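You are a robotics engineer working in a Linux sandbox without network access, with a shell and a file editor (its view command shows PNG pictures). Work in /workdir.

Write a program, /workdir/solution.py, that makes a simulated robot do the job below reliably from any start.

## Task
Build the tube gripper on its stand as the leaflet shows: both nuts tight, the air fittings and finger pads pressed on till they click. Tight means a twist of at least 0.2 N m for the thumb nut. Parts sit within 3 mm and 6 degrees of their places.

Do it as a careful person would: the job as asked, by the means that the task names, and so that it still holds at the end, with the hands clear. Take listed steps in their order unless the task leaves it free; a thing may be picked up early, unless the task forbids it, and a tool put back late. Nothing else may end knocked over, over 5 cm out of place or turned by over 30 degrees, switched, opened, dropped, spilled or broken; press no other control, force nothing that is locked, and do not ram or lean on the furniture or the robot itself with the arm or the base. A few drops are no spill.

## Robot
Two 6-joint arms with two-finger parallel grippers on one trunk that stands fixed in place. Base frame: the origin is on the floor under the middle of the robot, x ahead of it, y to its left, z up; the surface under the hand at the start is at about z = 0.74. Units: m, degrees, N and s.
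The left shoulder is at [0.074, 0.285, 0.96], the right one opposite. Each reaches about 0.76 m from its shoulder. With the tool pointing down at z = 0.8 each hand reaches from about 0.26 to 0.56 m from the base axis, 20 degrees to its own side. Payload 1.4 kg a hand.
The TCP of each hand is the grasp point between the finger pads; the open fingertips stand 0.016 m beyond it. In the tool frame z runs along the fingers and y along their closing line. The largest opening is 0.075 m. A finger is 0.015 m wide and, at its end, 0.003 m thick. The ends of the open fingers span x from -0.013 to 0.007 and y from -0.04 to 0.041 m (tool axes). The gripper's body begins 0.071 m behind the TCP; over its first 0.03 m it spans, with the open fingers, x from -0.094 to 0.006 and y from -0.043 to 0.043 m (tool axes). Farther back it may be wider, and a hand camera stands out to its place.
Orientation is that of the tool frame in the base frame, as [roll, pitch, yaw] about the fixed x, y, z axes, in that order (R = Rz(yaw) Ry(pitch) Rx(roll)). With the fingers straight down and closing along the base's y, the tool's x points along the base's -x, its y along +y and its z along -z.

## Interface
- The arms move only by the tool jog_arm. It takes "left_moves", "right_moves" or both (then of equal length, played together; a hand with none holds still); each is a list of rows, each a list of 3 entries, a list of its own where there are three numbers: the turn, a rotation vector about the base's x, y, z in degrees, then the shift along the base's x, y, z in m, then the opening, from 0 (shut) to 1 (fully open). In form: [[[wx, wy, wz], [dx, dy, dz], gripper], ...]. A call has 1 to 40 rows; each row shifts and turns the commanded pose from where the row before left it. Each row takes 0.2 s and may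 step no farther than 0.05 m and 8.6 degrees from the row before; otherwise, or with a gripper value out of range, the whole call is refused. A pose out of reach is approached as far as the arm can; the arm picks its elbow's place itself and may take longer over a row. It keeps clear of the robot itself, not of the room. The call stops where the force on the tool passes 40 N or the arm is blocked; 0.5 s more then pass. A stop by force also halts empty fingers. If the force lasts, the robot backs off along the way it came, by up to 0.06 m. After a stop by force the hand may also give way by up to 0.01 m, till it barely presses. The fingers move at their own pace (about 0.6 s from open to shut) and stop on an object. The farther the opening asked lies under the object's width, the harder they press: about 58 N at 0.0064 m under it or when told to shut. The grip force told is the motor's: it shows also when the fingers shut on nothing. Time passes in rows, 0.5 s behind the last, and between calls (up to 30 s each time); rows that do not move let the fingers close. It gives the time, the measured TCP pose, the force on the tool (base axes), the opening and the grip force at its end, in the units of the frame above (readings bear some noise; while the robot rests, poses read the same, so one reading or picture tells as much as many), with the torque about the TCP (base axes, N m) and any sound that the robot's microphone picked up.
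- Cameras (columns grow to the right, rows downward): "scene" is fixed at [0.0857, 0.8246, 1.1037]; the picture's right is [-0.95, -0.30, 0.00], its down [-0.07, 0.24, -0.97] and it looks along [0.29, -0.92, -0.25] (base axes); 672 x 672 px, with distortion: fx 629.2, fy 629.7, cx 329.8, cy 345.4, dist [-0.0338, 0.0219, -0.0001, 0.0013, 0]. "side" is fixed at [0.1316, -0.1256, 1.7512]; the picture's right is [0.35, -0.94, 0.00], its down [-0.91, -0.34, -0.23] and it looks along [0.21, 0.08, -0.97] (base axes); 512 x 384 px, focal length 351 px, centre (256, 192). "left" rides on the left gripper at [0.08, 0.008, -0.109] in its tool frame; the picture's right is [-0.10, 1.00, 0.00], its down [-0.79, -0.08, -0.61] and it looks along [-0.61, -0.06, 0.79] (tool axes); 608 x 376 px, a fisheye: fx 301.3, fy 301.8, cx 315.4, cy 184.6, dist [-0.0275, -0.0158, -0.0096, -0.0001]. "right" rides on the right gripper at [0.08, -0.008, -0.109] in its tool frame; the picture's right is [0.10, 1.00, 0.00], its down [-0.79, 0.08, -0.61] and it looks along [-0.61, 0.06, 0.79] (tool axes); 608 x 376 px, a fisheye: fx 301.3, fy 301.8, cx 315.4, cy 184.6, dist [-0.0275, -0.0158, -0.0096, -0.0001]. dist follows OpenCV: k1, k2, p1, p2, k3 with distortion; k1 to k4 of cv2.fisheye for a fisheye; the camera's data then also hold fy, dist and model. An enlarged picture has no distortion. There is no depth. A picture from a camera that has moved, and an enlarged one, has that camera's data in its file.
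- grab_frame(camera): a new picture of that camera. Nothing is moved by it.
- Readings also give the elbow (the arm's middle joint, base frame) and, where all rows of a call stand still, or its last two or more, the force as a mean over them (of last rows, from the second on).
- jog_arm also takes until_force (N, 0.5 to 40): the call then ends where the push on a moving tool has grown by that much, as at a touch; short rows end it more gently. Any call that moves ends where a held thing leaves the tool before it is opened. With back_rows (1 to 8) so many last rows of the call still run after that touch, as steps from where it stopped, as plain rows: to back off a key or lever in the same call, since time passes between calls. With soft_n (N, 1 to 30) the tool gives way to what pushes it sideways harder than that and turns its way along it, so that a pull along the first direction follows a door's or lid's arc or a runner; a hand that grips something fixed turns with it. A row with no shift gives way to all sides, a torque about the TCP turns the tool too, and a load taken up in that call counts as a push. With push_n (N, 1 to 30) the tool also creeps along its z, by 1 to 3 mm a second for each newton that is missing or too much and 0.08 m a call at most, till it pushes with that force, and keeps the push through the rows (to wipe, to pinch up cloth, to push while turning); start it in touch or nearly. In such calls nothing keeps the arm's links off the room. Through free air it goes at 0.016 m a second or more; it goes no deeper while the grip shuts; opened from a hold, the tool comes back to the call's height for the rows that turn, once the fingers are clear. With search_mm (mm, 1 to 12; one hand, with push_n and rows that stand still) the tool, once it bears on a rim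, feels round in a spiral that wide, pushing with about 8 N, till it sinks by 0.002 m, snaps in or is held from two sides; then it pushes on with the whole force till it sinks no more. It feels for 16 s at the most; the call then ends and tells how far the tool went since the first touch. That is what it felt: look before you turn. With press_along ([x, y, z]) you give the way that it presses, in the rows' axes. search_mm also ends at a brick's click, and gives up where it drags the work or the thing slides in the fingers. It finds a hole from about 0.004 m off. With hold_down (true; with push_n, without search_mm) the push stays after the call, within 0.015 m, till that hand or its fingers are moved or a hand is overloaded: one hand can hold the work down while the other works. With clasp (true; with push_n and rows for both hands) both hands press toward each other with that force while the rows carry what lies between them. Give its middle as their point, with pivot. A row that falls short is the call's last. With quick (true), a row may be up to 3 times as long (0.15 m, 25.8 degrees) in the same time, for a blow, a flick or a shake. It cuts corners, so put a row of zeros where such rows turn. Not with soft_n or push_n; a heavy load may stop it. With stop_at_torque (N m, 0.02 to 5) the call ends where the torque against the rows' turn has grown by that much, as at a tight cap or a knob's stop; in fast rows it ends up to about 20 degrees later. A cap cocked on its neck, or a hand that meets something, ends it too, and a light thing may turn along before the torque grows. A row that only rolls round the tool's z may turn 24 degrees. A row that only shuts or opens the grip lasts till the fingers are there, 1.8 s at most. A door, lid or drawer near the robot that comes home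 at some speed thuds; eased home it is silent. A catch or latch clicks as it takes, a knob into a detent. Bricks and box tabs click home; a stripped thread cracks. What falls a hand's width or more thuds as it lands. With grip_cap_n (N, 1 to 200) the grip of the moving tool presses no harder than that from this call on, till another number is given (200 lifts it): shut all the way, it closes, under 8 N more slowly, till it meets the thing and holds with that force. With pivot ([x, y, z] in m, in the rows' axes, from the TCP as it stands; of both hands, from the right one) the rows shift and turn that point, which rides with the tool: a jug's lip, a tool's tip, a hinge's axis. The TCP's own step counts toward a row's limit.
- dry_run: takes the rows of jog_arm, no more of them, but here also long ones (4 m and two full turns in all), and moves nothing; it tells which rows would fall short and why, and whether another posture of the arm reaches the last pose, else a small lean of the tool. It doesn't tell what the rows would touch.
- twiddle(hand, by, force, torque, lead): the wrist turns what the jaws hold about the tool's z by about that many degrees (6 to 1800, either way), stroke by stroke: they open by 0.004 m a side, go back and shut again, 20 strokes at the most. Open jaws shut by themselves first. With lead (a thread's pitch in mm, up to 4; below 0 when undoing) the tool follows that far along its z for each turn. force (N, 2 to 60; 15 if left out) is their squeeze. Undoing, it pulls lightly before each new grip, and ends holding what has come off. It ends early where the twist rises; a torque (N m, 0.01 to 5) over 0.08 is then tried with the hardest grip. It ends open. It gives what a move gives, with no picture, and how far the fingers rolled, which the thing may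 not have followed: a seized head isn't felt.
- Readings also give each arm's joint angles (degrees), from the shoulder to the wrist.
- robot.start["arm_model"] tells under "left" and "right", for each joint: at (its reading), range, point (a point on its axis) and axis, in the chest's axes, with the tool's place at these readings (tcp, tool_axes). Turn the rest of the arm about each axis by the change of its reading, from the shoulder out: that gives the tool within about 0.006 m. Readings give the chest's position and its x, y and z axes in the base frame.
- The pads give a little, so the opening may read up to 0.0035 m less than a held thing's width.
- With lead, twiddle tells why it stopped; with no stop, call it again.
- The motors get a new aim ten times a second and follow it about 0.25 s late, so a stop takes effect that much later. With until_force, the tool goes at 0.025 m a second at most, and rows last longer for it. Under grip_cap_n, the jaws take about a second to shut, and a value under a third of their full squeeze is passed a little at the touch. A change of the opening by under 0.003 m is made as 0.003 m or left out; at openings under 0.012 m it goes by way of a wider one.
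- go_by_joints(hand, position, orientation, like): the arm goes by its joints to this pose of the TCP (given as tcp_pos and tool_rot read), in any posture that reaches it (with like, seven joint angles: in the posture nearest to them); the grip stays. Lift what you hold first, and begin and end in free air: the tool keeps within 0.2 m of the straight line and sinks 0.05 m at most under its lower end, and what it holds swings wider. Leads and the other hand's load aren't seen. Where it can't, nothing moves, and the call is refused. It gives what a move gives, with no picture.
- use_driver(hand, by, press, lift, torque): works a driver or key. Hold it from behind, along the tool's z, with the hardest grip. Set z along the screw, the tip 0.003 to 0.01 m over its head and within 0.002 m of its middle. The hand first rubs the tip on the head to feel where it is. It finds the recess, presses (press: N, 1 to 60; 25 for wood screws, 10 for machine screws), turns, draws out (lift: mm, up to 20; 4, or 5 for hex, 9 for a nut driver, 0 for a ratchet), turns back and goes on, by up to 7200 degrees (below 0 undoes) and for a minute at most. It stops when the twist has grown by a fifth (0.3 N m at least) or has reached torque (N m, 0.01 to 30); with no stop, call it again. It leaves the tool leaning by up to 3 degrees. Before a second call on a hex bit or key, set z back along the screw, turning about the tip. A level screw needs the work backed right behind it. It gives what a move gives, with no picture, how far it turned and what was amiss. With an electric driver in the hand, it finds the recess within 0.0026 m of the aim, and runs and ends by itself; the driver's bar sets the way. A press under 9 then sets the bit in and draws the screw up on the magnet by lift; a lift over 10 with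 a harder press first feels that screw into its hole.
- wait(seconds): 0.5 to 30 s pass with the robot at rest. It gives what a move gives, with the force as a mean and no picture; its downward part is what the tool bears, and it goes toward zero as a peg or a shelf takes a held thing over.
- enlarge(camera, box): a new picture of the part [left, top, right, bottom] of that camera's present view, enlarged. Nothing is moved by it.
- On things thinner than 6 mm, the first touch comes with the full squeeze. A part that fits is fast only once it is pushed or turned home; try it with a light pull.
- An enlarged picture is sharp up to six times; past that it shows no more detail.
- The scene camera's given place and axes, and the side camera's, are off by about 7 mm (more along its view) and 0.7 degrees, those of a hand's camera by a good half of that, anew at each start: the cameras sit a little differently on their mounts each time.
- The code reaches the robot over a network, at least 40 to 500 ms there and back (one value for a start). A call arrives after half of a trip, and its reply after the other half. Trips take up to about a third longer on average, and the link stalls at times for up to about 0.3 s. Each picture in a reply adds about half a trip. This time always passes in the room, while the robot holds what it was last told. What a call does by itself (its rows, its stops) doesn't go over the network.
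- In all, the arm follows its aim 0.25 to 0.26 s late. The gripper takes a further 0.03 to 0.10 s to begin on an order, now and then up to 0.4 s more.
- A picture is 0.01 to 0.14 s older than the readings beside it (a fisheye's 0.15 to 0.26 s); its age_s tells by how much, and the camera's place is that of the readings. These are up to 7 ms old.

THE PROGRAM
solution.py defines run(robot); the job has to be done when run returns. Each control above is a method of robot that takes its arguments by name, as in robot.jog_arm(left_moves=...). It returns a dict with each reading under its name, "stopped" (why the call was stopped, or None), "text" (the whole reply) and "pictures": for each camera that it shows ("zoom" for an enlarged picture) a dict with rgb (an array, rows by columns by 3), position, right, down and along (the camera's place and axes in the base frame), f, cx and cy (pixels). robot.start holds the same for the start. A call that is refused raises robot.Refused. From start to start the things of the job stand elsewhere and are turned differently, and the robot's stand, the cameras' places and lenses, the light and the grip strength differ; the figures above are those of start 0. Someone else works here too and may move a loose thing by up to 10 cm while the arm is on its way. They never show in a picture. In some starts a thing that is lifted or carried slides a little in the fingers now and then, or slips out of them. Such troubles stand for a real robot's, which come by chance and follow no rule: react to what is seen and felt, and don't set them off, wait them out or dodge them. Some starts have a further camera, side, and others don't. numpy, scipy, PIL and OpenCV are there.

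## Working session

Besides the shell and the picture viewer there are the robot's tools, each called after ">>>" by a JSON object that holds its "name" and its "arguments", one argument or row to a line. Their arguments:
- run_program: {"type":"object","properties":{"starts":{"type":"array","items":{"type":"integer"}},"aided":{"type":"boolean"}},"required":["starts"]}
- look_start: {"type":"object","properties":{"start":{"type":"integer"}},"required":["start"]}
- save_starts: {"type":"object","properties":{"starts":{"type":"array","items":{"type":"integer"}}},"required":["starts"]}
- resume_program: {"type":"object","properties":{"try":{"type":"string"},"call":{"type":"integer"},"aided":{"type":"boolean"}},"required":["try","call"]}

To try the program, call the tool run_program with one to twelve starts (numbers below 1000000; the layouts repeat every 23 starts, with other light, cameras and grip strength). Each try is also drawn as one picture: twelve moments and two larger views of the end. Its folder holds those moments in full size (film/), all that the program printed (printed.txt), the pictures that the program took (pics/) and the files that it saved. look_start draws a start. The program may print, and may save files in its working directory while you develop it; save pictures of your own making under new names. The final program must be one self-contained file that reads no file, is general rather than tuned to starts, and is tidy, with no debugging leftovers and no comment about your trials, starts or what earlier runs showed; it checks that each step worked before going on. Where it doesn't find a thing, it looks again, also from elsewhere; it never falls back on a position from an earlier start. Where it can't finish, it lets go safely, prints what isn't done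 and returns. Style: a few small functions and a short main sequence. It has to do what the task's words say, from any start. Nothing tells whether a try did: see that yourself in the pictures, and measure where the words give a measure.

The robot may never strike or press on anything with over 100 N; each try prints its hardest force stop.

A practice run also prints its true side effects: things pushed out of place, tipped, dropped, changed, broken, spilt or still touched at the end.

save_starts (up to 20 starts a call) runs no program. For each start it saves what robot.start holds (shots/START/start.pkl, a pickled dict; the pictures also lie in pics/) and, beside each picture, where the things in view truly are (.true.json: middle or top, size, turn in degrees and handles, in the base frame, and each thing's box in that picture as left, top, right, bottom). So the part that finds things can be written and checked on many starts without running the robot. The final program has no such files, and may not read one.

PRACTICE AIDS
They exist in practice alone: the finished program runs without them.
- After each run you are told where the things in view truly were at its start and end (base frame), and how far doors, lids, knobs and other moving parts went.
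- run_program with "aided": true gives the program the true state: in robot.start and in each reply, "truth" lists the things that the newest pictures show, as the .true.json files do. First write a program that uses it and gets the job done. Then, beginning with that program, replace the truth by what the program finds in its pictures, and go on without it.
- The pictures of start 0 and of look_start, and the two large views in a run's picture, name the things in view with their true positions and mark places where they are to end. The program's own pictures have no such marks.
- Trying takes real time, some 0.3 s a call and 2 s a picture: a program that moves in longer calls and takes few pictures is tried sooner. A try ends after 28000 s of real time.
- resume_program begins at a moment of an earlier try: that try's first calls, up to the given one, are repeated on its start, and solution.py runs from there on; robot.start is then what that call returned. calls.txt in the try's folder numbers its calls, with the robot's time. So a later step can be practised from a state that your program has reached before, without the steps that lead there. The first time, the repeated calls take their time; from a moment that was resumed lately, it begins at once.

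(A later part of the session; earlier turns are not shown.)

```bash
cd /workdir; cat src/d_vision.py src/e_find.py
```

```text
# ---------------------------------------------------------------- seeing

def ramp(value, zero, one):
    return np.clip((value - zero) / (one - zero), 0, 1)


def tones(rgb, board):
    """Redness, blueness and lightness, as logarithms relative to the colour of the board."""
    r, g, b = np.moveaxis(np.log((rgb + 8) / (board + 8)), -1, 0)
    return r - g, b - g, (r + g + b) / 3


def colours(rgb, board):
    """How well pixels agree with each of the kit's colours."""
    red, blue, light = tones(rgb, board)
    plain = ramp(abs(red + 0.1), 0.3, 0.2) * ramp(abs(blue - 0.15), 0.35, 0.25)
    brass = ramp(blue, -0.1, -0.35) * ramp(red, 0.45, 0.3)
    return np.array([0 * red, plain * ramp(blue, 0.05, 0.18), plain * ramp(light, -0.2, -0.6), brass, brass,
                     ramp(red, 0.3, 0.45) * ramp(blue, -0.08, -0.2), ramp(red, 0.2, 0.4) * ramp(blue, -0.18, -0.06),
                     ramp(blue, 0.38, 0.55)])


class View:
    """An enlarged picture of a hand camera, with the arm's state when it was taken."""

    def __init__(self, picture, arm):
        self.rgb = cv2.GaussianBlur(picture["rgb"].astype(np.float32), (0, 0), 0.9)
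        self.f, self.centre = picture["f"], np.array([picture["cx"], picture["cy"]]) - 0.5
        self.arm, self.q, self.width = arm, arm.q.copy(), arm.width
        self.locate()

    def locate(self):
        self.tool = self.arm.tool(self.q)
        self.camera = self.tool @ self.arm.mount
        self.eye, self.layers = self.camera[:3, 3], {}
        self.hand = [planes - [0, 0, 0, 1.2] for planes in hand(round(self.width)).planes_at(self.tool)[:-3]]

    def pixels(self, points):
        c = (points - self.eye) @ self.camera[:3, :3]
        return self.centre + self.f * c[..., :2] / c[..., 2:].clip(1)

    def points(self, pixels, z):
        """Where the rays of pixels meet the height z."""
        rays = np.c_[pixels - self.centre, np.full(len(pixels), self.f)] @ self.camera[:3, :3].T
        return self.eye + rays * ((z - self.eye[2]) / rays[:, 2].clip(max=-1))[:, None]

    def zoom(self, point):
        """Pixels to a millimetre at that point."""
        return self.f / max(20, (point - self.eye) @ self.camera[:3, 2])

    def frames(self, points):
        return (abs(self.pixels(points) / self.rgb.shape[1::-1] - 0.5) < 0.49).all(1)

    def shows(self, points, blockers=()):
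        inside = self.frames(points)
        inside[inside] = ~hidden(self.hand + list(blockers), points[inside], self.eye)
        return inside

    def sample(self, pixels):
        return cv2.remap(self.rgb, pixels.astype(np.float32), None, cv2.INTER_LINEAR, borderMode=cv2.BORDER_REPLICATE)

    def maps(self, scale):
        """The shrunken picture as maps from 0 to 255: one for each colour, then edges of eight directions."""
        if scale not in self.layers:
            small = cv2.resize(self.rgb, None, fx=1 / scale, fy=1 / scale, interpolation=cv2.INTER_AREA)
            level = 8 * (small.mean(2, keepdims=True) + 30)
            gx, gy = cv2.Sobel(small, -1, 1, 0) / level, cv2.Sobel(small, -1, 0, 1) / level
            cos, sin = (gx * gx - gy * gy).sum(2), 2 * (gx * gy).sum(2)
            strength, turn = 1 - 1 / (1 + np.hypot(cos, sin) / 0.02 ** 2), np.arctan2(sin, cos)
            edges = [cv2.GaussianBlur(strength * np.cos(turn - k * np.pi / 4).clip(0) ** 2, (0, 0), 0.7)
                     for k in range(8)]
            stack = np.uint8(255 * np.concatenate([colours(small, self.arm.board_colour), edges]))
            self.layers[scale] = np.pad(stack, ((0, 0), (40, 40), (40, 40)))
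        return self.layers[scale]


def outline(view, shape, T, blockers, most=700):
    """The edge points that the view shows: in the shape's frame, as pixels, with their normals and lengths there."""
    points, along, first, second = np.hsplit(shape.edges, 4)
    sight = place(inv(T), view.eye[None]) - points
    a, b = (sight * first).sum(1) > 0, (sight * second).sum(1) > 0
    rounded = abs((first * second).sum(1) - 0.95) < 0.0495
    keep = np.flatnonzero(np.where(rounded, a ^ b, a | b) & view.frames(place(T, points)))
    skip = 1 + len(keep) // most
    keep = keep[::skip][view.shows(place(T, points[keep[::skip]]), shape.planes_at(T) + list(blockers))]
    pixels = view.pixels(place(T, points[keep]))
    tangent = view.pixels(place(T, points[keep] + along[keep])) - pixels
    return points[keep], pixels, unit(tangent[:, ::-1] * [-1, 1]), norm(tangent, axis=1) * shape.step * skip


def patches(view, shape, T, blockers, most=120):
    """Pixels at which the view should show the shape's coloured faces, and those colours."""
    points, normals, colour = place(T, shape.faces[:, :3]), shape.faces[:, 3:6] @ T[:3, :3].T, shape.faces[:, 6]
    area = np.cumsum((unit(view.eye - points) * normals).sum(1).clip(0) * (colour != ANY) * view.frames(points))
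    keep = np.searchsorted(area, np.linspace(0, area[-1], most + 2)[1:-1] if area[-1] else [])
    keep = keep[view.shows(points[keep], shape.planes_at(T) + list(blockers))]
    return view.pixels(points[keep]), colour[keep].astype(int)


def slide(view, shape, T, reach, blockers=(), grain=1.0):
    """Shifts a pose across the view, by up to reach, to where edges and colours match best. Gives match and pose."""
    _, pixels, normals, lengths = outline(view, shape, T, blockers, 200)
    if len(pixels) < 12:
        return 0, T
    zoom = view.zoom(place(T, shape.middle[None])[0])
    scale = int(2 ** np.clip(max(round(np.log2(zoom * grain)), np.ceil(np.log2(zoom * reach / 38))), 0, 4))
    r = min(39, int(reach * zoom / scale) + 1)
    windows = np.lib.stride_tricks.sliding_window_view(view.maps(scale), (2 * r + 1,) * 2, (1, 2))

    def match(pixels, layers, weights):
        u, v = ((pixels + 0.5) // scale).astype(int).T + 40 - r
        return np.tensordot(np.float32(weights / (255 * weights.sum() + 1e-9)), windows[layers, v, u], 1)

    spots, colour = patches(view, shape, T, blockers, 60)
    total = match(pixels, 8 + np.round(heading(normals) / 22.5).astype(int) % 8, lengths)
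    total += 0.5 * match(spots, colour, np.ones(len(spots)))
    _, best, _, spot = cv2.minMaxLoc(total)
    return best, at(*view.camera[:3, :2] @ (np.array(spot) - r) * scale / zoom) @ T


def search(view, shape, T, reach, blockers=()):
    """The three shifts of a pose, by up to reach in any direction, at which its edges match best."""
    points, _, normals, lengths = outline(view, shape, T, blockers, 200)
    if len(points) < 12:
        return []
    points = place(T, points)
    scale = int(2 ** np.clip(round(np.log2(view.zoom(points.mean(0)) * reach / 8)), 0, 4))
    shifts = np.mgrid[-6:7, -6:7, -6:7:1.5].reshape(3, -1).T @ facing(points.mean(0) - view.eye)[:3, :3].T * reach / 6
    maps, found = view.maps(scale), []
    u, v = ((view.pixels(points + shifts[:, None]) + 0.5) // scale + 40).clip(0, np.array(maps.shape[:0:-1]) - 1).astype(int).T
    total = lengths @ maps[8 + np.round(heading(normals) / 22.5).astype(int)[:, None] % 8, v, u]
    for _ in range(3):
        found.append(at(*shifts[total.argmax()]) @ T)
        total[norm(shifts - shifts[total.argmax()], axis=1) < reach / 2.5] = 0
    return found


def seek_edges(view, pixels, normals, reach):
    """For each pixel, the offset to the likeliest edge along its normal and how clear that edge is."""
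    steps = np.arange(-reach - 2, reach + 3)
    line = pixels[:, None] + steps[:, None] * normals[:, None]
    profile = sum(view.sample(line + side * normals[:, None, ::-1] * [-1, 1]) for side in (-1.5, 0, 1.5)) / 3
    slope = norm(profile[:, 2:] - profile[:, :-2], axis=2) / 2
    contrast = slope[:, 1:-1] / (profile[:, 2:-2].mean(2) + 30)
    peaks = (slope[:, 1:-1] >= slope[:, 2:]) & (slope[:, 1:-1] >= slope[:, :-2])
    merit = peaks * (contrast.clip(max=0.06) + 0.1 * contrast) * np.exp(-(steps[2:-2] / reach) ** 2)
    i, j = np.arange(len(pixels)), merit.argmax(1)
    a, b, c = slope[i, j], slope[i, j + 1], slope[i, j + 2]
    offset = steps[j + 2] + np.clip((a - c) / (2 * (a - 2 * b + c) - 1e-9), -0.5, 0.5)
    return offset, peaks[i, j] * ramp(contrast[i, j], 0.008, 0.03)


Fit = collections.namedtuple("Fit", "merit support colour T cov")


def refine(view, shape, T, prior, cov, blockers=(), reaches=(8, 5, 3, 2)):
    """Fits a shape's pose to the edges in a view, from T, given a prior pose and its covariance."""
    trust = inv(cov)
    for reach in reaches:
        points, pixels, normals, lengths = outline(view, shape, T, blockers)
        if len(points) < 12:
            return Fit(-1e9, 0, 0, prior, cov)
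        offset, clear = seek_edges(view, pixels, normals, reach)
        relative = inv(view.camera) @ T
        c = place(relative, points)
        push = view.f / c[:, 2:] * np.c_[normals, -(normals * c[:, :2]).sum(1) / c[:, 2]] @ relative[:3, :3]
        J, step, pull = np.c_[np.radians(np.cross(points, push)), push], np.zeros(6), trust @ gap(T, prior)
        share = lengths * min(1 / 8, 80 / lengths.sum())
        for _ in range(6):
            weight = share * clear / (1 + ((offset - J @ step) / (0.25 * reach + 0.3)) ** 2)
            total = J.T * weight @ J + trust
            step = solve(total, J.T * weight @ offset + pull)
        T = T @ nudge(step)
    zoom = view.zoom(place(T, shape.middle[None])[0])
    support = np.average(clear * np.exp(-((offset - J @ step) / max(1, 0.3 * zoom)) ** 2), weights=lengths)
    spots, colour = patches(view, shape, T, blockers)
    agreement = 1
    if len(spots):
        votes = colours(view.sample(spots[None])[0], view.arm.board_colour)[colour, np.arange(len(spots))]
        agreement = min(votes.mean(), 0.2 + votes[colour == colour.max()].mean() + (shape.radius > 50))
    return Fit((support + 0.5 * agreement - 0.7) * lengths.sum() / zoom, support, agreement, T, inv(total))


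def spread(turn, shift):
    """The covariance of a pose that is known to within a turn and a shift."""
    return np.diag(np.r_[turn * np.ones(3), shift * np.ones(3)] ** 2)


# ---------------------------------------------------------------- finding things

Kind = collections.namedtuple("Kind", "colour size support rests spins weight")
UPRIGHT, INVERTED, ON_FACE, ON_SIDE = (0, 0, 0), (0, 180, 0), (0, 90, 0), (90, 0, 0)
FITTING_RESTS = ((ON_FACE, 360), ((0, 103, 0), 360), (INVERTED, 1))

# The colour that gives a part away and the size of that patch, the edge support that a true match reaches, the
# ways it may rest (a tilt, and the range of headings that differ), how often it repeats round z, and its weight.
KINDS = {
    "stand": Kind(YELLOW, 50, 0.45, ((UPRIGHT, 360),), 1, 0),
    "body": Kind(ANY, 70, 0.45, ((UPRIGHT, 360), ((44, 0, 0), 360), ((-51, 0, 0), 360)), 1, 5),
    "spacer": Kind(BLUE, 70, 0.5, ((UPRIGHT, 360),), 1, 2.5),
    "red fitting": Kind(RED, 13, 0.4, FITTING_RESTS, 24, 0),
    "blue fitting": Kind(BLUE, 13, 0.4, FITTING_RESTS, 24, 0),
    "pad": Kind(ORANGE, 18, 0.4, ((UPRIGHT, 180), (INVERTED, 180), (ON_FACE, 360), (ON_SIDE, 360)), 2, 0),
    "nut": Kind(GOLD, 20, 0.4, ((UPRIGHT, 1), (INVERTED, 1), *(((0, t, 0), 360) for t in (25, 50, 70, 90))), 24, 0),
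    "sensor": Kind(YELLOW, 8, 0.45, ((UPRIGHT, 180), (ON_FACE, 360), (ON_SIDE, 360)), 2, 0),
    "finger": Kind(BLACK, 18, 0.5, ((UPRIGHT, 180), (ON_FACE, 180), (ON_SIDE, 180)), 2, 0),
    "dowel": Kind(ANY, 8, 0.45, ((UPRIGHT, 1), (ON_FACE, 180)), 24, 0),
}


class Thing:
    def __init__(self, kind, T):
        self.kind, self.T, self.shape = kind, T, SHAPES[kind]

    def middle(self, T=None):
        return place(self.T if T is None else T, self.shape.middle[None])[0]

    def planes(self):
        return self.shape.planes_at(self.T)


def planes_of(things):
    return [planes for thing in things for planes in thing.planes()]


def blockers_of(view, things, point, radius):
    """The solids of those things that may stand between the view and a ball round the point."""
    near = []
    for thing in things:
        way, offset = unit(view.eye - point), thing.middle() - point
        if norm(offset - way * max(0, offset @ way)) < radius + thing.shape.radius:
            near.append(thing)
    return planes_of(near)


@functools.cache
def rests(kind):
    """For each way in which a thing may lie, its poses by heading: touching z = 0, with its middle on the z axis."""
    shape, step = SHAPES[kind], 8 if SHAPES[kind].radius > 50 else 15
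    ways = [spin(Z, np.arange(0, span, step)) @ pose(tilt) @ at(*-shape.middle) for tilt, span in KINDS[kind].rests]
    return [at(z=-place(turns, shape.corners)[..., 2].min(1)) @ turns for turns in ways]


def alike(shape, A, B):
    """Whether two poses are turned the same, but for the shape's symmetry."""
    a, b = ((shape.corners - shape.middle) @ T[:3, :3].T for T in (A, B))
    return norm(a[:, None] - b, axis=2).min(1).max() < 0.18 * shape.radius


def free_pixels(view, things):
    """The half-size picture's pixels that neither the hand nor known things, nor the board's rim, account for."""
    mask = np.ones(np.array(view.rgb.shape[:2]) // 2, np.uint8)
    pieces = [place(view.tool, corners) for corners, _ in hand(round(view.width)).solids[:-3]]
    for thing in things:
        solids = [place(thing.T, corners) for corners, _ in thing.shape.solids]
        pieces += solids[1:] if thing.kind == "board" else solids
    for corners in pieces:
        if ((corners - view.eye) @ view.camera[:3, 2] > 5).all():
            cv2.fillConvexPoly(mask, cv2.convexHull(np.int32(view.pixels(corners) / 2)), 0)
    return cv2.erode(mask, np.ones((5, 5), np.uint8))


def seeds(view, kind, things):
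    """Pixels near which something unaccounted for might be of this kind, each with its strength."""
    maps = view.maps(2)[:, 40:-40, 40:-40] / np.float32(255)
    colour, size = KINDS[kind][:2]
    edges = maps[8:] * free_pixels(view, things)
    size *= view.zoom(view.points(np.array([view.rgb.shape[1::-1]]) / 2, BOARD)[0]) / 2
    if colour == ANY:
        blurred = np.array([cv2.GaussianBlur(layer, (0, 0), size / 2) for layer in edges])
        cue = 6 * np.sqrt(blurred[:4] * blurred[4:]).max(0)
    else:
        cue = cv2.GaussianBlur(maps[colour] * free_pixels(view, things), (0, 0), size / 2.5)
    peaks = (cue == cv2.dilate(cue, np.ones((int(size) | 1,) * 2, np.uint8))) & (cue > 0.13)
    return [(cue[v, u], np.array([u, v]) * 2 + 0.5) for v, u in np.argwhere(peaks)]


def telling(kind):
    """The middle of the faces whose colour gives a kind away."""
    faces, colour = SHAPES[kind].faces, KINDS[kind].colour
    return faces[(faces[:, 6] == colour) | (colour == ANY), :3].mean(0)


def identify(view, kind, pixel, floor, blockers):
    """The fits of a kind, in the ways it may rest on the floor, that best explain the view round a pixel."""
    shape, guesses = SHAPES[kind], []
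    reach, grain = max(0.5 * KINDS[kind].size + 6, shape.radius - 45), min(2.5, 0.4 + shape.radius / 40)
    for turns in rests(kind):
        anchors = place(turns, telling(kind)[None])[:, 0]
        poses = at(*(view.points(pixel[None], floor + anchors[0, 2]) - anchors).T) @ turns
        guesses += sorted((slide(view, shape, T, reach, blockers, grain) for T in poses), key=lambda pair: -pair[0])[:4]
    if shape.radius > 50:
        guesses = [slide(view, shape, T @ spin(Z, turn), 12, blockers, 1.5) for _, T in guesses for turn in (-6, -2, 2, 6)]
    guesses = sorted(guesses, key=by_first)[:-13:-1]
    fits = [refine(view, shape, T, T, spread(6, 5), blockers) for match, T in guesses if match > 0.8 * guesses[0][0]]
    return sorted(fits, key=lambda fit: -fit.merit)


def plausible(kind, fit, stricter=0):
    return fit.support > KINDS[kind].support + stricter and fit.colour > 0.35


def find_board(views, blockers):
    """The board's pose, from where the views show its colour rather than the table's, and then from its edges."""
    grid = np.stack(np.meshgrid(np.arange(4, 600, 6.0), np.arange(4, 600, 6.0)), -1).reshape(-1, 2)
    points = np.vstack([view.points(grid, BOARD) for view in views])
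    red, blue, light = np.hstack([tones(view.sample(grid[None])[0], view.arm.board_colour) for view in views])
    vote = ((abs(blue) < 0.06) * 1.0 - (abs(blue - 0.15) < 0.06)) * (abs(red + 0.04) < 0.09) * (light > -0.5)
    best, bins = (-np.inf, None), [np.arange(-1000, 1000, 5)] * 2
    for yaw in np.arange(-105, -75):
        x, y, _ = place(spin(Z, -yaw), points).T
        cells = np.histogram2d(x, y, bins, weights=vote)[0] / (np.histogram2d(x, y, bins)[0] + 0.1)
        _, score, _, (j, i) = cv2.minMaxLoc(cv2.blur(cells, (65, 121)))
        best = max(best, (score, spin(Z, yaw) @ at(5 * i - 997.5, 5 * j - 997.5, BOARD)), key=by_first)
    T, cov = best[1], spread([0.1, 0.1, 1.5], [6, 6, 0.5])
    for reaches, view in itertools.product(((12, 8, 5), (5, 3, 2)), views):
        fit = refine(view, SHAPES["board"], T, T, cov + spread([0.01, 0.01, 0.1], [0.7, 0.7, 0.1]), blockers, reaches)
        if fit.support > 0.4:
            T, cov = fit.T, fit.cov
    return at(*T[:2, 3], BOARD) @ spin(Z, heading(T[:3, 0]))
```

```bash
cd /workdir; cat src/f_arm.py src/g_space.py
```

```text
# ---------------------------------------------------------------- the arms

class Arm:
    """One arm: what it reads, what it was last told, what it holds, and the corrections found by calibration."""

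    def __init__(self, robot, side):
        self.robot, self.side, self.sign = robot, side, 1 if side == "left" else -1
        self.base, self.rest = np.array([60, 300 * self.sign, 960]), np.array([50 * self.sign, -12, 108, 72, 0, 0])
        self.offset, self.footing, self.board_colour = np.zeros(6), np.eye(4), np.array([130, 120, 95])
        self.load, self.hold, self.clarity, self.source = None, None, 0, None
        self.opening, self.adrift, self.clicks, self.mishaps = 75, False, 0, []
        self.read(robot.start)
        self.relax()
        self.told, picture = self.tool(self.q), robot.start["pictures"][side]
        axes = Rotation.from_matrix(np.c_[picture["right"], picture["down"], picture["along"]])
        self.mount = inv(self.tool(self.q)) @ pose(axes.as_rotvec(degrees=True), 1000 * np.array(picture["position"]))

    def read(self, reply):
        turn = Rotation.from_euler("xyz", reply[self.side + "_tool_rot"], degrees=True).as_rotvec(degrees=True)
        self.q = joints(self.base, pose(turn, 1000 * np.array(reply[self.side + "_tcp_pos"])))
        self.width = 1000 * reply[self.side + "_width"]
        self.clicks += any(sound in str(reply.get("heard")) for sound in ("snap", "click"))
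        if self.load:
            self.load.T = self.tool(self.q) @ self.hold
        return reply

    def holds(self):
        return self.load and self.width > self.source.width - 4.5

    def relax(self):
        """Makes the pose that the arm has got to the one that it is meant to have."""
        self.goal, self.bias = self.q, np.zeros(6)

    def tool(self, q):
        return self.footing @ frames(self.base, q + self.offset)[-1]

    def reach(self, T):
        return joints(self.base, inv(self.footing) @ T) - self.offset

    def strain(self, q, point, force, twist):
        """How far the soft joints give to a force at a point and a twist."""
        chain = self.footing @ np.array(frames(self.base, q + self.offset))
        axes = (chain[:6, :3, :3] @ AXES[..., None])[..., 0]
        return (axes * (np.cross(point - chain[:6, :3, 3], force) + twist)).sum(1) / STIFFNESS

    def command(self, q, force=(0, 0, 0), twist=(0, 0, 0)):
        """What the joints must be told so that at q they carry the load and exert a force and a twist with it."""
        point = self.load.middle(self.tool(q) @ self.hold) if self.load else self.tool(q)[:3, 3]
        force = force + Z * (KINDS[self.load.kind].weight if self.load else 0)
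        return np.clip(q + self.bias + self.strain(q, point, force, twist), LOW + [0, 0, 14, 0, 0, 0], HIGH)

    def under_load(self):
        """The tool's pose while it pushes on something: the links bend a little beyond what the joints read."""
        return self.tool(self.q - 0.08 * (joints(self.base, self.told) - self.command(self.q)))

    def anchor(self):
        """In free air, makes sure again of what the joints are told."""
        reply = self.read(self.robot.wait(seconds=0.5))
        self.told, self.adrift = frames(self.base, self.q)[-1], False
        self.read(self.robot.go_by_joints(hand=self.side, position=reply[self.side + "_tcp_pos"],
                                          orientation=reply[self.side + "_tool_rot"], like=reply[self.side + "_joint angles"]))

    def row(self, q):
        """The row that leads on to a command. It is rounded here as the robot would, so that no error adds up."""
        T = frames(self.base, q)[-1]
        turn = Rotation.from_matrix(T[:3, :3] @ self.told[:3, :3].T).as_rotvec(degrees=True).round(2)
        shift = ((T - self.told)[:3, 3] / 1000).round(4)
        self.told = pose(turn, self.told[:3, 3] + 1000 * shift) @ at(*-self.told[:3, 3]) @ self.told
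        return [turn.tolist(), shift.tolist(), self.opening / 75]

    def drive(self, *commands, pace=40, quick=False):
        """Runs through commands: joint angles, at pace mm a row, or an opening. Gives the last reply."""
        if any(np.isnan(command).any() for command in commands):
            raise Trouble(f"a pose is beyond the {self.side} arm's reach")
        rows, last = [], joints(self.base, self.told)
        for command in commands:
            if np.ndim(command) == 0:
                self.opening = min(command, 75)
                rows.append([[0, 0, 0], [0, 0, 0], self.opening / 75])
            else:
                poses = frames(self.base, np.linspace(last, command, 11))[-1]
                turn, shift = 10 * norm(gap(poses[:-1], poses[1:]).reshape(-1, 2, 3), axis=2).max(0)
                count = 1 + int(max(turn / (16 if quick else 8.3), shift / pace))
                rows += map(self.row, np.linspace(last, command, count + 1)[1:])
                last = command
        for i in range(0, len(rows), 40):
            reply = self.read(self.robot.jog_arm(**{self.side + "_moves": rows[i:i + 40]}, quick=quick))
            if reply["stopped"] or "out of reach" in reply["text"]:
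                self.told, self.adrift = frames(self.base, self.q)[-1], True
                self.relax()
                raise Stopped(f"the {self.side} arm stopped: {reply['stopped'] or 'out of reach'}")
        return reply

    def glide(self, T, pace=20, force=(0, 0, 0)):
        """Moves the tool straight to a pose."""
        start = self.tool(self.goal)
        way = gap(start, T)
        shares = np.linspace(0, 1, 2 + int(norm(way[3:]) / pace))[1:, None]
        path = self.reach(start @ nudge(shares * way))
        commands = [self.command(q, share * force) for q, share in zip(path, shares)]
        if not np.isnan(path).any():
            self.goal = path[-1]
        return self.drive(*commands, pace=max(pace, 12))

    def settle(self, T, within, tries=3, pace=20):
        """Moves to a pose in free air and works off what friction and sag leave."""
        self.glide(T, pace)
        for _ in range(tries):
            if norm((T - self.tool(self.q))[:3, 3] * [1, 1, 0.5]) < within:
                break
            self.bias = np.clip(self.bias + 0.6 * (self.goal - self.q), -3, 3)
            self.drive(self.command(self.goal))

    def shoot(self, point, radius):
        """A view of the ball round a point, taken at rest."""
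        self.read(self.robot.wait(seconds=0.5))
        seen = place(inv(self.tool(self.q) @ self.mount), point[None])[0]
        u, v = np.clip([315, 185] + 297 * np.radians(angle(seen, Z)) * unit(seen[:2]), 40, [568, 336])
        half = np.clip(297 * np.arctan(radius / norm(seen)), 40, min(150, u, 608 - u))
        box = [int(u - half), int(v - min(half, v, 376 - v)), int(u + half), int(v + min(half, v, 376 - v))]
        return View(self.robot.enlarge(camera=self.side, box=box)["pictures"]["zoom"], self)


# ---------------------------------------------------------------- free space

def cells(points):
    """The rows and columns of the 2 mm grid that covers the table."""
    return (points[..., 0] * 0.5 + 50.5).astype(int).clip(0, 549), (points[..., 1] * 0.5 + 400.5).astype(int).clip(0, 799)


@functools.cache
def hand_points(width):
    """Points on the hand: closely spaced ones near the fingertips, and coarser ones on the rest."""
    solids = hand(width).solids
    shapes = Shape(solids[:4], step=3.5), Shape(solids[4:], step=9)
    return [np.float32(np.vstack([shape.corners, shape.edges[:, :3], shape.faces[:, :3]])) for shape in shapes]


class Relief:
    """The height of whatever is topmost, all over the table."""

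    def __init__(self, things, least=TABLE):
        self.maps = {0: np.full((550, 800), least, np.float32)}
        for thing in things:
            for (corners, _), planes in zip(thing.shape.solids, thing.planes()):
                rows, columns = cells(place(thing.T, corners))
                window = np.s_[rows.min():rows.max() + 1, columns.min():columns.max() + 1]
                ground = 2.0 * np.moveaxis(np.mgrid[window], 0, -1) - [100, 800]
                slope = planes[:, 2] + 1e-9
                levels = -(ground @ planes[:, :2].T + planes[:, 3]) / slope
                top, bottom = levels[..., slope > 0].min(-1), levels[..., slope < 0].max(-1)
                self.maps[0][window] = np.maximum(self.maps[0][window], np.where(top > bottom, top, 0))

    def height(self, points, margin=0):
        """The greatest height within the margin of each point; the least one for a margin below zero."""
        if margin not in self.maps:
            disc = cv2.getStructuringElement(cv2.MORPH_ELLIPSE, (abs(margin) | 1,) * 2)
            self.maps[margin] = (cv2.dilate if margin > 0 else cv2.erode)(self.maps[0], disc)
        return self.maps[margin][cells(points)]

    def headroom(self, T, points, margin=0):
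        """For each pose, how far the points could sink."""
        parts = (place(np.float32(T[i:i + 100]), np.float32(points)) for i in range(0, len(T), 100))
        return np.concatenate([[]] + [(part[..., 2] - self.height(part, margin)).min(1) for part in parts])

    def clears(self, T, width, margin, above=0):
        """For each tool pose, whether the hand keeps that margin sideways and that height above things."""
        tips, rest = hand_points(round(width))
        free = np.ones(len(T), bool)
        for points, more in ((tips[:32], 0), (rest[::8], 4), (tips, 0), (rest, 4)):
            free[free] = self.headroom(T[free], points, margin + more) > above + more
        return free


def free(arm, relief, T, margin, *widths):
    """For each tool pose, whether the load and the hand, at any opening between the widths, keep the margin."""
    least, most = (end(widths or [arm.width]) for end in (min, max))
    fine = np.all([relief.clears(T, width, margin, margin) for width in (*np.arange(least, most - 4, 14), most)], 0)
    return fine & (relief.headroom(T @ arm.hold, arm.load.shape.edges[::3, :3], margin) > margin) if arm.load else fine


def route(arm, relief, goal, width):
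    """Joint poses that lead to the goal, with the arm raised at the shoulder or the elbow as far as need be."""
    def clear(start, end, margin):
        poses = arm.tool(np.linspace(start, end, 3 + int(abs(end - start).max() / 3)))
        return free(arm, relief, poses, margin, width) * 1

    lifts = np.array([[0, 5, 11, 0, 19, 30, 0], [0, 0, 0, 14, 0, 0, 32]]).T @ -np.eye(6)[1:3]
    ways = [[lift for lift in lifts if not lift.any() or leeway(q + lift) > 0 and np.diff(clear(q, q + lift, 0)).min() >= 0]
            for q in (arm.goal, goal)]
    for margin, (first, last) in itertools.product((16, 8, 2), sorted(itertools.product(*ways), key=norm)):
        if clear(arm.goal + first, goal + last, margin).all():
            return [q + lift for q, lift in ((arm.goal, first), (goal, last)) if lift.any()] + [goal]
    raise Trouble(f"the {arm.side} arm has no free way")


class Bench:
    """The two arms, the things that are known to be on the table, and how many steps are done."""

    def __init__(self, robot):
        self.arms = [Arm(robot, side) for side in ("left", "right")]
        self.things, self.done, self.failures = [Thing("robot", np.eye(4))], 0, 0
        self.astray, self.touched = False, False
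        self.unknown, self.sought, self.phantoms, self.dice = TALLEST, None, [], np.random.default_rng(0)

    def all(self, kind):
        return [thing for thing in self.things if thing.kind == kind]

    def one(self, kind):
        return self.all(kind)[0]

    def without(self, *things):
        return [thing for thing in self.things if thing not in things]

    def relief(self, *without):
        """The relief of all that is not in a hand, and no lower than what may stand about unseen."""
        return Relief(self.without(*without, *(arm.load for arm in self.arms)), self.unknown)

    def wanted(self, kind):
        return sum(step.kind == kind for step in STEPS[self.done:])

    def travel(self, arm, goal, opening=None):
        """Takes an arm to a joint pose in free air, with the other one out of its way."""
        for other in self.arms:
            if other is not arm and abs(other.goal - other.rest).max() > 5:
                self.swing(other, other.rest)
        self.swing(arm, goal, opening)

    def swing(self, arm, goal, opening=None):
        if np.isnan(goal).any():
            raise Trouble(f"a pose is beyond the {arm.side} arm's reach")
        if arm.adrift:
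            arm.anchor()
        relief, change = self.relief(), [] if opening in (None, arm.opening) else [opening]
        early = bool(change and free(arm, relief, arm.tool(arm.q)[None], 4, arm.width, opening)[0])
        stops, arm.bias = route(arm, relief, goal, opening if early else arm.width), np.zeros(6)
        arm.drive(*change * early, *map(arm.command, stops), *change * (not early), pace=30 if arm.load else 45)
        arm.goal = goal
```

```bash
cd /workdir; cat src/h_look.py src/i_plan.py
```

```text
# ---------------------------------------------------------------- looking round

def look(bench, point, radius, distance, azimuth=0, slant=20, arms=None):
    """A view of a point past shut fingers, from as near that azimuth and slant as an arm gets."""
    azimuths, slants, factors = np.reshape(np.meshgrid(range(-100, 101, 10), range(3, 76, 8), (0.85, 1, 1.2, 1.5, 1.9)), (3, -1))
    relief, options = bench.relief(), []
    others = [planes for planes in planes_of(bench.things) if outside([planes], point) > 3]
    for arm in arms or [arm for arm in bench.arms if not arm.load]:
        T = downward(heading(point - arm.base) + azimuths, slants - 19)
        eyes = point - (distance * factors)[:, None] * (T[:, :3, :3] @ unit(np.array([-0.33, 0, 0.94])))
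        T[:, :3, 3] = eyes - T[:, :3, :3] @ arm.mount[:3, 3]
        q = arm.reach(T)
        cost = (0.5 * abs(azimuths - azimuth) + abs(slants - slant) + 60 * abs(factors - 1)
                + 0.08 * abs(q - arm.goal).sum(1) + 60 * hidden(others, eyes, point))
        fine = np.flatnonzero((leeway(q) > 5) & (T[:, 1, 3] * arm.sign > -160))
        fine = fine[np.argsort(cost[fine])[:400]]
        options += [(cost[i], arm, q[i]) for i in fine[relief.clears(T[fine], 0, 16, 20)]]
    if not options:
        raise Trouble("no camera gets a view")
    _, arm, q = min(options, key=by_first)
    bench.travel(arm, q, 0)
    return arm.shoot(point, radius)


def fit_mount(bench, arm):
    """Finds how the camera sits on the hand from where it sees the fingertips."""
    for yaw in (20, -30, 70):
        bench.travel(arm, arm.reach(at(340, 400 * arm.sign, 985) @ downward(yaw * arm.sign)), 75)
        arm.drive(75)
        view = arm.shoot(arm.tool(arm.q)[:3, 3], 62)
        view.camera, view.eye, view.hand, shape = arm.mount, arm.mount[:3, 3], [], fingertips(arm.width)
        fit = max((refine(view, shape, T, np.eye(4), spread(0.3, 4.5), (), (12, 8, 5, 3, 2))
                   for reach in (8, 16) for T in search(view, shape, np.eye(4), reach)), key=by_merit)
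        if fit.support > 0.68:
            arm.mount = inv(fit.T) @ arm.mount
            return
    raise Trouble(f"the {arm.side} camera does not make out its fingers")


class Calibration:
    """Solves for each arm's joint offsets, camera mount and footing, and for the landmarks' poses, from sightings."""

    def __init__(self, arms):
        self.arms, self.mounts = arms, np.array([arm.mount for arm in arms])
        self.sightings, self.marks, self.guesses = {}, [], []
        self.doubts = [1.3, 0.7, 0.7, 1.9, 1.3, 3, *[0.3] * 6, 0.5, 0.5, 0.01, 3, 3, 3] * 2

    def add(self, mark, doubts):
        self.marks.append(mark)
        self.guesses.append(mark.T)
        self.doubts += doubts

    def sight(self, views, mark, reach, cov):
        for view in views:
            view.locate()
            fit = match(view, mark, [other for other in self.marks if other is not mark], reach, cov)
            if fit.support > 0.45 and fit.merit > 40:
                self.sightings[view, mark] = inv(view.camera) @ fit.T, fit.cov
                self.adjust()
        for view in views:
            view.locate()

    def corrections(self, x):
        """For both arms: the joints' offsets, the mounts and the footings."""
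        own, bases = x[:36].reshape(2, 18), at(*np.array([arm.base for arm in self.arms]).T)
        return own[:, :6], nudge(own[:, 6:12]) @ self.mounts, bases @ nudge(own[:, 12:]) @ inv(bases)

    def adjust(self):
        seen, covs = map(np.array, zip(*self.sightings.values()))
        arms, marks = np.array([(self.arms.index(view.arm), self.marks.index(mark)) for view, mark in self.sightings]).T
        bases, q = np.array([self.arms[i].base for i in arms]).T, np.array([view.q for view, _ in self.sightings])

        def misfit(x):
            offset, mount, footing = (both[arms] for both in self.corrections(x))
            poses = self.guesses @ nudge(x[36:].reshape(-1, 6))
            return gap(seen, inv(footing @ frames(bases, q + offset)[-1] @ mount) @ poses[marks])

        x, prior = np.zeros(len(self.doubts)), np.array(self.doubts) ** -2.0
        for round_ in range(5):
            errors = misfit(x)
            J = np.stack([misfit(x + step) - errors for step in np.eye(len(x)) / 1e3], -1) * 1e3
            total, pull = np.diag(prior), -prior * x
            for arm, error, rows, cov in zip(arms, errors, J, covs):
                play = 0.1 * rows[:, 18 * arm:18 * arm + 6]
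                weight = inv(cov + play @ play.T)
                weight /= 1 + (round_ > 1) * (error @ weight @ error) / 15
                total, pull = total + rows.T @ weight @ rows, pull - rows.T @ weight @ error
            x += solve(total, pull)
        for arm, *own in zip(self.arms, *self.corrections(x)):
            arm.offset, arm.mount, arm.footing = own
        for mark, guess, step in zip(self.marks, self.guesses, x[36:].reshape(-1, 6)):
            mark.T = guess @ nudge(step)


def spot_stand(views, stand):
    """Finds the stand anew, in the view that shows it best."""
    fits = []
    for view in views:
        for _, pixel in sorted(seeds(view, "stand", []), key=by_first)[-2:]:
            for fit in identify(view, "stand", pixel, BOARD + 3, ())[:3]:
                fits.append(refine(view, stand.shape, fit.T, fit.T, spread(2, 3)))
    fits = [fit for fit in fits if plausible("stand", fit)]
    if not fits:
        raise Trouble("the stand is not to be seen")
    T = max(fits, key=by_merit).T
    stand.T = at(*T[:2, 3], BOARD + 31) @ spin(Z, heading(T[:3, 0]))


def orbit(bench, arm, point):
    angles = (80, 20, 300), (50, 45, 280), (0, 50, 330), (-50, 45, 280), (-80, 20, 300)
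    return [look(bench, point, 135, distance, azimuth, slant, [arm]) for azimuth, slant, distance in angles]


def sample_board(arm, views, stand):
    """Takes the board's colour, as this arm's camera shows it, from round the stand."""
    around = place(stand.T, ring(1, -31, corners=90) * [270, 200, 1] - 10 * Y)
    rgb = np.vstack([view.sample(view.pixels(around)[None])[0][view.shows(around)] for view in views if view.arm is arm])
    warmth = rgb[:, 0] / (rgb[:, 2] + 1)
    arm.board_colour = np.median(rgb[warmth > np.percentile(warmth, 40)], 0)


def calibrate(bench):
    """Finds the stand and the board, and calibrates both arms and their cameras on them."""
    left, right = bench.arms
    views = []
    for arm, sides in ((left, (390, 160)), (right, (-170, 50))):
        fit_mount(bench, arm)
        views += [look(bench, np.array([460, y, BOARD]), 260, 400, arms=[arm]) for y in sides]
        arm.board_colour = np.median(views[-1].rgb.reshape(-1, 3), 0)
    stand, calibration = Thing("stand", None), Calibration(bench.arms)
    spot_stand(views, stand)
    calibration.add(stand, [1, 1.5, 5, 20, 20, 1.5])
    views += orbit(bench, right, stand.middle()) + orbit(bench, left, stand.middle())
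    for reach in (35, 6):
        calibration.sight(views, stand, reach, spread(5, 20))
    for arm in bench.arms:
        sample_board(arm, views, stand)
    board = Thing("board", find_board(views[:4], stand.planes()))
    calibration.add(board, [0.05, 0.05, 2, 10, 10, 0.2])
    views += orbit(bench, right, place(board.T, np.array([[200, 50, 0]]))[0])
    for reach in (8, 3):
        calibration.sight(views, board, reach, spread(1, 6))
    if min(sum(view.arm is arm for view, _ in calibration.sightings) for arm in bench.arms) < 5:
        raise Trouble("the arms could not be calibrated")
    bench.things += [board, Thing("neighbours", board.T), stand]


def match(view, thing, others, reach, cov):
    """Fits a thing that should be within reach of where it is thought to be."""
    shape, blockers = thing.shape, blockers_of(view, others, thing.middle(), thing.shape.radius + reach)
    starts = [thing.T, slide(view, shape, thing.T, reach, blockers, min(2.5, 0.3 + reach / 15))[1]]
    for turn in (range(-12, 13, 4) if reach > 20 else [0]) if shape.radius > 50 else ():
        starts += search(view, shape, thing.T @ spin(Z, turn), 1.3 * reach, blockers)[:1 if turn else 3]
    return max((refine(view, shape, T, thing.T, cov, blockers) for T in starts), key=by_merit)


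def seat(bench, thing, view):
    """Moves a loose thing along the line of sight till it rests on what is under it, as nearly as that is known."""
    relief, way = bench.relief(thing), unit(thing.middle() - view.eye)
    racked = 11 < relief.height(thing.middle()) - BOARD < 16 and abs(thing.T[2, 2]) > 0.95
    above = (Relief((), BOARD) if racked else relief).headroom(thing.T[None], thing.shape.edges[:, :3], -4)[0]
    if -6 < above < 9:
        thing.T = at(*way * (above - np.clip(above, 0.5, 3)) / max(0.6, -way[2])) @ thing.T


def sweep(bench, attempt=0):
    """Views that cover the board and the table round it."""
    board, shift = bench.one("board").T, 25 * attempt
    spots = [(x + shift, y - shift / 2, 0) for x, ys in zip((-260, -90, 80, 250), itertools.cycle(((-90, 130), (130, -90))))
             for y in ys]
    return [look(bench, point, 135, 330, (0, 50, -50)[attempt % 3]) for point in place(board, np.array(spots))]


def on_table(bench, point):
    x, y, _ = place(inv(bench.one("board").T), point[None])[0]
    return abs(x) < 420 and -195 < y < 270


def confusion(view, thing, things):
    """How much of a thing lies over what is known or out of sight, and how full of strange edges the view is round it."""
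    hull = cv2.convexHull(np.int32(view.pixels(place(thing.T, thing.shape.corners)) / 2))
    zoom, vacant = view.zoom(thing.middle()) / 2, free_pixels(view, things)
    inner = cv2.fillConvexPoly(np.zeros_like(vacant), hull, 1)
    band = cv2.dilate(inner, np.ones((int(18 * zoom) | 1,) * 2)) - cv2.dilate(inner, np.ones((int(5 * zoom) | 1,) * 2))
    edges = view.maps(2)[8:, 40:-40, 40:-40].max(0) * vacant / 255
    clear = (inner * cv2.erode(vacant, np.ones((int(4 * zoom) | 1,) * 2))).sum() / max(inner.sum(), cv2.contourArea(hull), 1)
    return 1 - clear, (edges * band).sum() / (band.sum() + 1)


def sheen(view, dowel):
    """How much a view speaks for a steel bar there: bluish, with a gleam, the same all along, and ending there."""
    middle, axis = dowel.middle(), dowel.T[:3, 2]
    across = np.outer(np.linspace(-3.5, 3.5, 12), unit(np.cross(axis, view.eye - middle)))
    grid = middle + np.arange(-26, 27)[:, None, None] * axis + across
    red, blue, light = tones(view.sample(view.pixels(grid)), view.arm.board_colour)
    change = sum(abs(tone - tone[16:37].mean(0)).mean(1) for tone in (2 * blue, light))
    ends = min(change[:7].mean(), change[-7:].mean()) / (change[16:37].mean() + 0.02)
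    bluest, profile = np.percentile(blue[10:43], 98), light[16:37].mean(0)
    gleam = 0.2 * ramp(profile.max() - profile[[0, -1]].max(), 0.2, 0.45)
    unlike = 0.5 * ramp(bluest, 0.25, 0.17) + (bluest > 0.47 or np.median(red[10:43]) < -0.25 or profile.max() < -0.6)
    return np.clip(0.2 * (ends - 2.2) + gleam, -0.4 * (abs(axis[2]) < 0.7), 0.2) - unlike


def credit(view, kind, fit, things):
    """How much a fit speaks for a thing of that kind; a true one comes well above zero."""
    thing, score = Thing(kind, fit.T), min(fit.support - KINDS[kind].support, fit.colour - 0.3)
    if thing.shape.radius < 50:
        overlap, clutter = confusion(view, thing, things)
        plain = kind == "finger" or kind == "dowel" and (fit.support < 0.72 or abs(fit.T[2, 2]) < 0.9)
        score -= max(0, overlap - 0.15) * (0.9 if plain else 0.3) + max(0, clutter - 0.3)
    return score + (sheen(view, thing) if kind == "dowel" else 0)


def floors(bench, point):
    """The heights at which something near a point may rest."""
    x, y, _ = place(inv(bench.one("board").T), point[None])[0]
    beyond, stand = max(abs(x) - 300, abs(y) - 160), Relief(bench.all("stand")).height(point)
    return [floor for floor, there in ((TABLE, beyond > -16), (BOARD, beyond < 16), (stand, stand > TABLE)) if there]


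def candidates(bench, kind, views):
    """Things of a kind that the views may show and that are not known yet, the likeliest first."""
    found = [(1, Thing(kind, bench.one("board").T @ at(x, 35))) for x in (135, 180) if kind == "sensor"]
    cues = [(cue, view, pixel, view.points(pixel[None], BOARD + 10)[0])
            for view in views for cue, pixel in seeds(view, kind, bench.things)]
    cues = sorted((cue for cue in cues if on_table(bench, cue[3])), key=lambda cue: -cue[0])
    for _, view, pixel, point in cues[:60 if kind == "dowel" else 10]:
        if not any(score > 0.25 and hidden(thing.planes(), view.points(pixel[None], 700), view.eye, 3)[0]
                   for score, thing in found):
            fits = identify(view, kind, pixel, np.mean(floors(bench, point)[:2]), blockers_of(view, bench.things, point, 40))
            scored = [(credit(view, kind, fit, bench.things), Thing(kind, fit.T)) for fit in fits[:3]]
            found += sorted(scored, key=by_first)[-1:]
    return [thing for score, thing in sorted(found, key=by_first)[::-1] if score > -0.03]


def inspect(bench, thing, arms=None):
    """Looks closely at a supposed thing, from more sides till it is clear how it lies. Tells whether it is there."""
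    shape, kind, others, views, poses = thing.shape, thing.kind, bench.without(thing), [], [thing.T]
    for azimuth, slant in ((0, 30), (70, 45), (-70, 45)):
        view = look(bench, thing.middle(), shape.radius + 26, 165 + 1.3 * shape.radius, azimuth, slant, arms)
        views.append(view)
        blockers = blockers_of(view, others, thing.middle(), shape.radius + 20)
        expected = view.pixels(place(thing.T, telling(kind)[None]))[0]
        spots = sorted((pixel for _, pixel in seeds(view, kind, others)), key=lambda pixel: norm(pixel - expected))
        spots = [pixel for pixel in spots[:1] if 5 < norm(pixel - expected) / view.zoom(thing.middle()) < 28]
        for pixel, floor in itertools.product([expected] + spots, floors(bench, thing.middle())):
            poses += [fit.T for fit in identify(view, kind, pixel, floor, blockers)[:4]]
        table = [[match(view, Thing(kind, T), others, 8, spread(4, 4)) for view in views] for T in poses]
        middles = np.array([[thing.middle(fit.T) for fit in row] for row in table])
        merits = [sum(fit.merit for fit in row) for row in table] - 6 * len(views) * norm(middles.std(1), axis=1)
        n = merits.argmax()
        credits = np.array([credit(view, kind, fit, others) for view, fit in zip(views, table[n])])
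        best = table[n][credits.argmax()]
        if credits.max() < 0:
            return False
        thing.T = best.T
        seat(bench, thing, views[credits.argmax()])
        rivals = [merit for merit, row, middle in zip(merits, table, middles)
                  if not alike(shape, row[0].T, best.T) or norm((middle - middles[n]).mean(0)) > 6]
        if merits[n] > max(rivals, default=0) + 0.2 * best.merit and credits.sum() > 0.22:
            break
    return np.sort(credits)[-2:].sum() > 0.2


def gather(bench, kind, views, patience):
    """Adds the things of a kind that the views show and a closer look confirms."""
    def vacant(thing):
        point = thing.middle()
        return (bench.relief().height(point, -8) < point[2] + 5 or kind == "sensor" or bench.unknown > TABLE) and all(
            norm(point - other.middle()) > 9 for other in bench.things if other.kind in HOLDS)

    tried = []
    for thing in candidates(bench, kind, views) if len(bench.all(kind)) < bench.wanted(kind) else ():
        point = thing.middle()
        misses = sum(other.kind == kind and norm(other.middle() - point) < 14 for other in bench.phantoms)
        if len(bench.all(kind)) < bench.wanted(kind) and misses <= patience and vacant(thing) and all(
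                norm(point - old) > 12 for old in tried):
            tried.append(point)
            with contextlib.suppress(Trouble):
                found = inspect(bench, thing) and vacant(thing)
                (bench.things if found else bench.phantoms).append(thing)


def survey(bench, needed, near=None, thorough=False):
    """Looks for the parts that are not known, near a point first and then all over, till a needed one is found."""
    for attempt in range(0 if near is None else -1, 5):
        views = [look(bench, near, 135, 330)] if attempt < 0 else sweep(bench, attempt + bench.failures)
        for kind in list(KINDS)[1:]:
            gather(bench, kind, views, 1 + 2 * max(attempt, 0))
            bench.unknown = TABLE if len(bench.all("body")) >= bench.wanted("body") else TALLEST
        complete = all(len(bench.all(kind)) >= bench.wanted(kind) for kind in HOLDS)
        if bench.all(needed) and (complete or attempt > 0 or not thorough):
            return
    raise Trouble(f"no {needed} is to be seen")


# ---------------------------------------------------------------- choosing grips

# Where a part may be gripped: the part's axis along which the fingers close, the width there, the point, and a cost.
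FITTING_HOLDS = (("y", 13.7, (0, 0, 29), 0), ("y", 13.7, (0, 0, 35), 2), ("y", 15, (0, 0, 12), 5), ("z", 37.7, (0, 0, 18.8), 7))
HOLDS = {
    "dowel": [("y", 8, (0, 0, z), cost) for z, cost in ((25, 0), (20, 0.5), (12, 0.5), (7, 0))] + [("z", 32, (0, 0, 16), 5)],
    "spacer": [("y", 44, (x, 0, 6), abs(x) / 20) for x in (0, -25, 25, -50, 50)],
    "body": (("x", 42, (0, 0, 100), 0), ("x", 42, (0, 0, 91), 0.3), ("y", 29.6, (0, 0, 59), 1.5),
             ("y", 10, (18, 0, 105), 6), ("y", 10, (-18, 0, 105), 6)),
    "nut": (("y", 25.5, (0, 0, 10.5), 0), ("z", 16, (0, 0, 8), 5)),
    "sensor": (("y", 8, (0, 0, 37), 0), ("x", 10, (0, 0, 37), 0), ("z", 44, (0, 0, 22), 6)),
    "red fitting": FITTING_HOLDS,
    "blue fitting": FITTING_HOLDS,
    "finger": [(axis, width, (0, 0, z), 0) for axis, width in (("y", 20), ("x", 16)) for z in (24, 10)]
              + [("z", 34, (0, 0, 17), 4)],
    "pad": (("y", 20, (0, 0, 11), 0), ("x", 16, (0, 0, 11), 0), ("z", 20, (0, 0, 10), 3)),
}
CLOSINGS = {"x": (0, 0, 90), "y": (0, 0, 0), "z": (90, 0, 0)}
TOUCHES = ((0, 8, 0), (0, 12, 0.5), (3.5, 13, 1.5), (-4, 13, 1.5))  # x and z on the finger's face, and a cost
ROOMS = ((16, 6, 0), (11, 2, 2), (5, 2, 6), (4, 0, 9))  # opening beyond the width, margin round the hand, and a cost
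REGRIP, RISE = 6, 45
HANDY = ((400, 300), (400, -300), (330, 0), (400, 130), (400, -130))
Move = collections.namedtuple("Move", "arm skew grip width opening T release final")


@functools.cache
def grips(kind):
    """The tool's poses in the part's frame, by grip and by the part's symmetry, with each grip's width and cost."""
    spins, rows = KINDS[kind].spins, []
    for (axis, width, point, cost), (x, z, more), lean, flip in itertools.product(
            HOLDS[kind], TOUCHES, range(-180, 180, 15), (0, 180)):
        if (flip and spins > 1 and axis != "z") or (lean and spins > 2 and axis == "z"):
            continue
        G = at(*point) @ pose(CLOSINGS[axis]) @ spin(Z, flip) @ spin(Y, 180 - lean) @ at(-x, 0, -z)
        points = place(G, np.vstack(hand_points(round(width + 2)))[::2])
        if outside(SHAPES[kind].planes, points).min() > 0 and (kind != "body" or x == 0):
            rows.append((spin(Z, np.arange(spins) * 360 / spins) @ G, width, cost + more))
    return [np.array(column) for column in zip(*rows)]


def elbow_room(arm, relief, T, rise):
    """The joints' leeway at tool poses and that far above them; none where the wrist's motor would touch something."""
    q = arm.reach(T)
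    room = leeway(q)
    i = np.flatnonzero(room > 0)
    motor = (arm.footing @ frames(arm.base, q[i])[4] @ [-65, 0, 0, 1])[:, :3]
    room[i] = np.minimum(room[i], leeway(arm.reach(lifted(T[i], rise)))) * (motor[:, 2] - relief.height(motor, 38) > 40)
    return room


def rate(arm, relief, kind, poses, leaning, rise=RISE):
    """For each pose of a part and each grip: the cost, the best of the alike grips, and the opening."""
    G, widths, costs = grips(kind)
    slope, down = np.einsum("nj,kvja->ankv", poses[:, 2, :3], G[..., :3, 1:3])
    n, k, v = np.nonzero((down < -0.2) & (abs(slope) < 0.7))
    T = poses[n] @ G[k, v]
    room = elbow_room(arm, relief, T, rise)
    cost = costs[k] + (angle(T[:, :3, 2], -Z) / leaning) ** 2 + (18 - room).clip(0) / 5 + 8 * slope[n, k, v] ** 2
    cost += (angle(T[:, :3, :3] @ [-0.55, 0, 0.83], -Z) - 35).clip(0) ** 2 / leaning ** 2
    cost += 2 * abs(poses[n, 2, 2]) * (kind in ("dowel", "sensor"))  # on end they topple easily
    for old in arm.mishaps:
        cost += 4 * (norm((T - old)[:, :3, 3], axis=1) < 70) * (norm((T - old)[:, :3, :3], axis=(1, 2)) < 0.5)
    table, openings = np.full(down.shape, np.inf), np.zeros(down.shape)
    for width, (more, margin, dearer) in itertools.product(np.unique(widths), ROOMS):
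        i = np.flatnonzero((widths[k] == width) & (room > 3) & np.isinf(table[n, k, v]))
        i = i[relief.clears(T[i], width + more, margin)]
        i = i[relief.clears(T[i], width - 1, 0)]
        table[n[i], k[i], v[i]], openings[n[i], k[i], v[i]] = cost[i] + dearer, width + more
    best = table.argmin(2)[..., None]
    return table.min(2), best[..., 0], np.take_along_axis(openings, best, 2)[..., 0]


def resting_places(bench, relief, thing):
    """Poses in which a thing could be put down: flat, clear of others and handy for the arms."""
    spots = place(bench.one("board").T, np.mgrid[-400:281:12, -140:141:12, 0:1].reshape(3, -1).T)
    spots[:, 2] = relief.height(spots)
    spots = spots[(spots[:, 0] > 265) & (spots[:, 2] < BOARD + 1)]
    distances, poses = norm(spots[:, :2] - np.array(HANDY)[:, None], axis=2), []
    for turn in np.vstack([turns[::2] for turns in rests(thing.kind)]):
        if abs(turn[2, :3]).max() > 0.999 or thing.kind == "body":
            points = spots[:, None] + place(turn, thing.shape.edges[::8, :3])
            room = sum(relief.height(points, margin).max(1) - relief.height(points, -4).min(1) < 1 for margin in (8, 16, 28))
            poses += [at(*spots[i]) @ turn for i in set((distances - 130 * room + 999 * (room == 0)).argmin(1)) if room[i]]
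    return np.array(poses).reshape(-1, 4, 4)


def skews(thing):
    """Ways to take a thing a little askew, which the closing fingers put right, and their costs. The first is square."""
    yaws, leans, lifts = np.reshape(np.meshgrid((0, -12, 12, -24, 24), (0, -5, 5), (0, 2)), (3, -1))
    costs = abs(yaws) / 4 + abs(leans) / 5 + lifts / 2
    poses = about(thing.middle(), at(z=lifts) @ spin(Z, yaws) @ spin(Y, leans)) @ thing.T
    return inv(thing.T) @ poses, costs + 2 * (costs > 0)


def plan(bench, thing, goals, rise, leaning):
    """The next move for a thing: to one of the goals, or to a resting place from where another grip gets it there."""
    relief, (G, widths, _), (askew, dearer) = bench.relief(thing), grips(thing.kind), skews(thing)

    def both(poses, *details):
        return [np.hstack(tables) for tables in zip(*(rate(arm, relief, thing.kind, poses, *details) for arm in bench.arms))]

    here, poses = both(thing.T @ askew, 50), np.array(goals)
    there, first = both(poses, leaning, rise), here[0] + dearer[:, None]
    total = first[0] + there[0]
    stages = () if total.min() < there[0].min() + REGRIP + 3 else resting_places(bench, relief, thing)
    if len(stages):
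        between, onward = both(stages, 50), there[0].min(0)
        for _ in range(3):
            via = between[0] + REGRIP + (between[0] + onward).min(1, keepdims=True)
            onward = np.minimum(onward, via.min(0))
        total, poses = np.vstack([total, first.min(0) + via]), np.vstack([poses, stages])
        there = [np.vstack(pair) for pair in zip(there, between)]
    if np.isinf(total.min()):
        raise Trouble(f"no grip gets the {thing.kind} to its place")
    total += min(bench.failures, 4) * 1.5 * bench.dice.random(total.shape[1])
    n, column = np.unravel_index(total.argmin(), total.shape)
    k, s = column % len(G), 0 if n < len(goals) else first[:, column].argmin()
    grip = G[k, here[1][s, column]]
    return Move(bench.arms[column // len(G)], askew[s], grip, widths[k], here[2][s, column] + dearer[s] / 2,
                poses[n] @ G[k, there[1][n, column]] @ inv(grip), there[2][n, column], n < len(goals))
```

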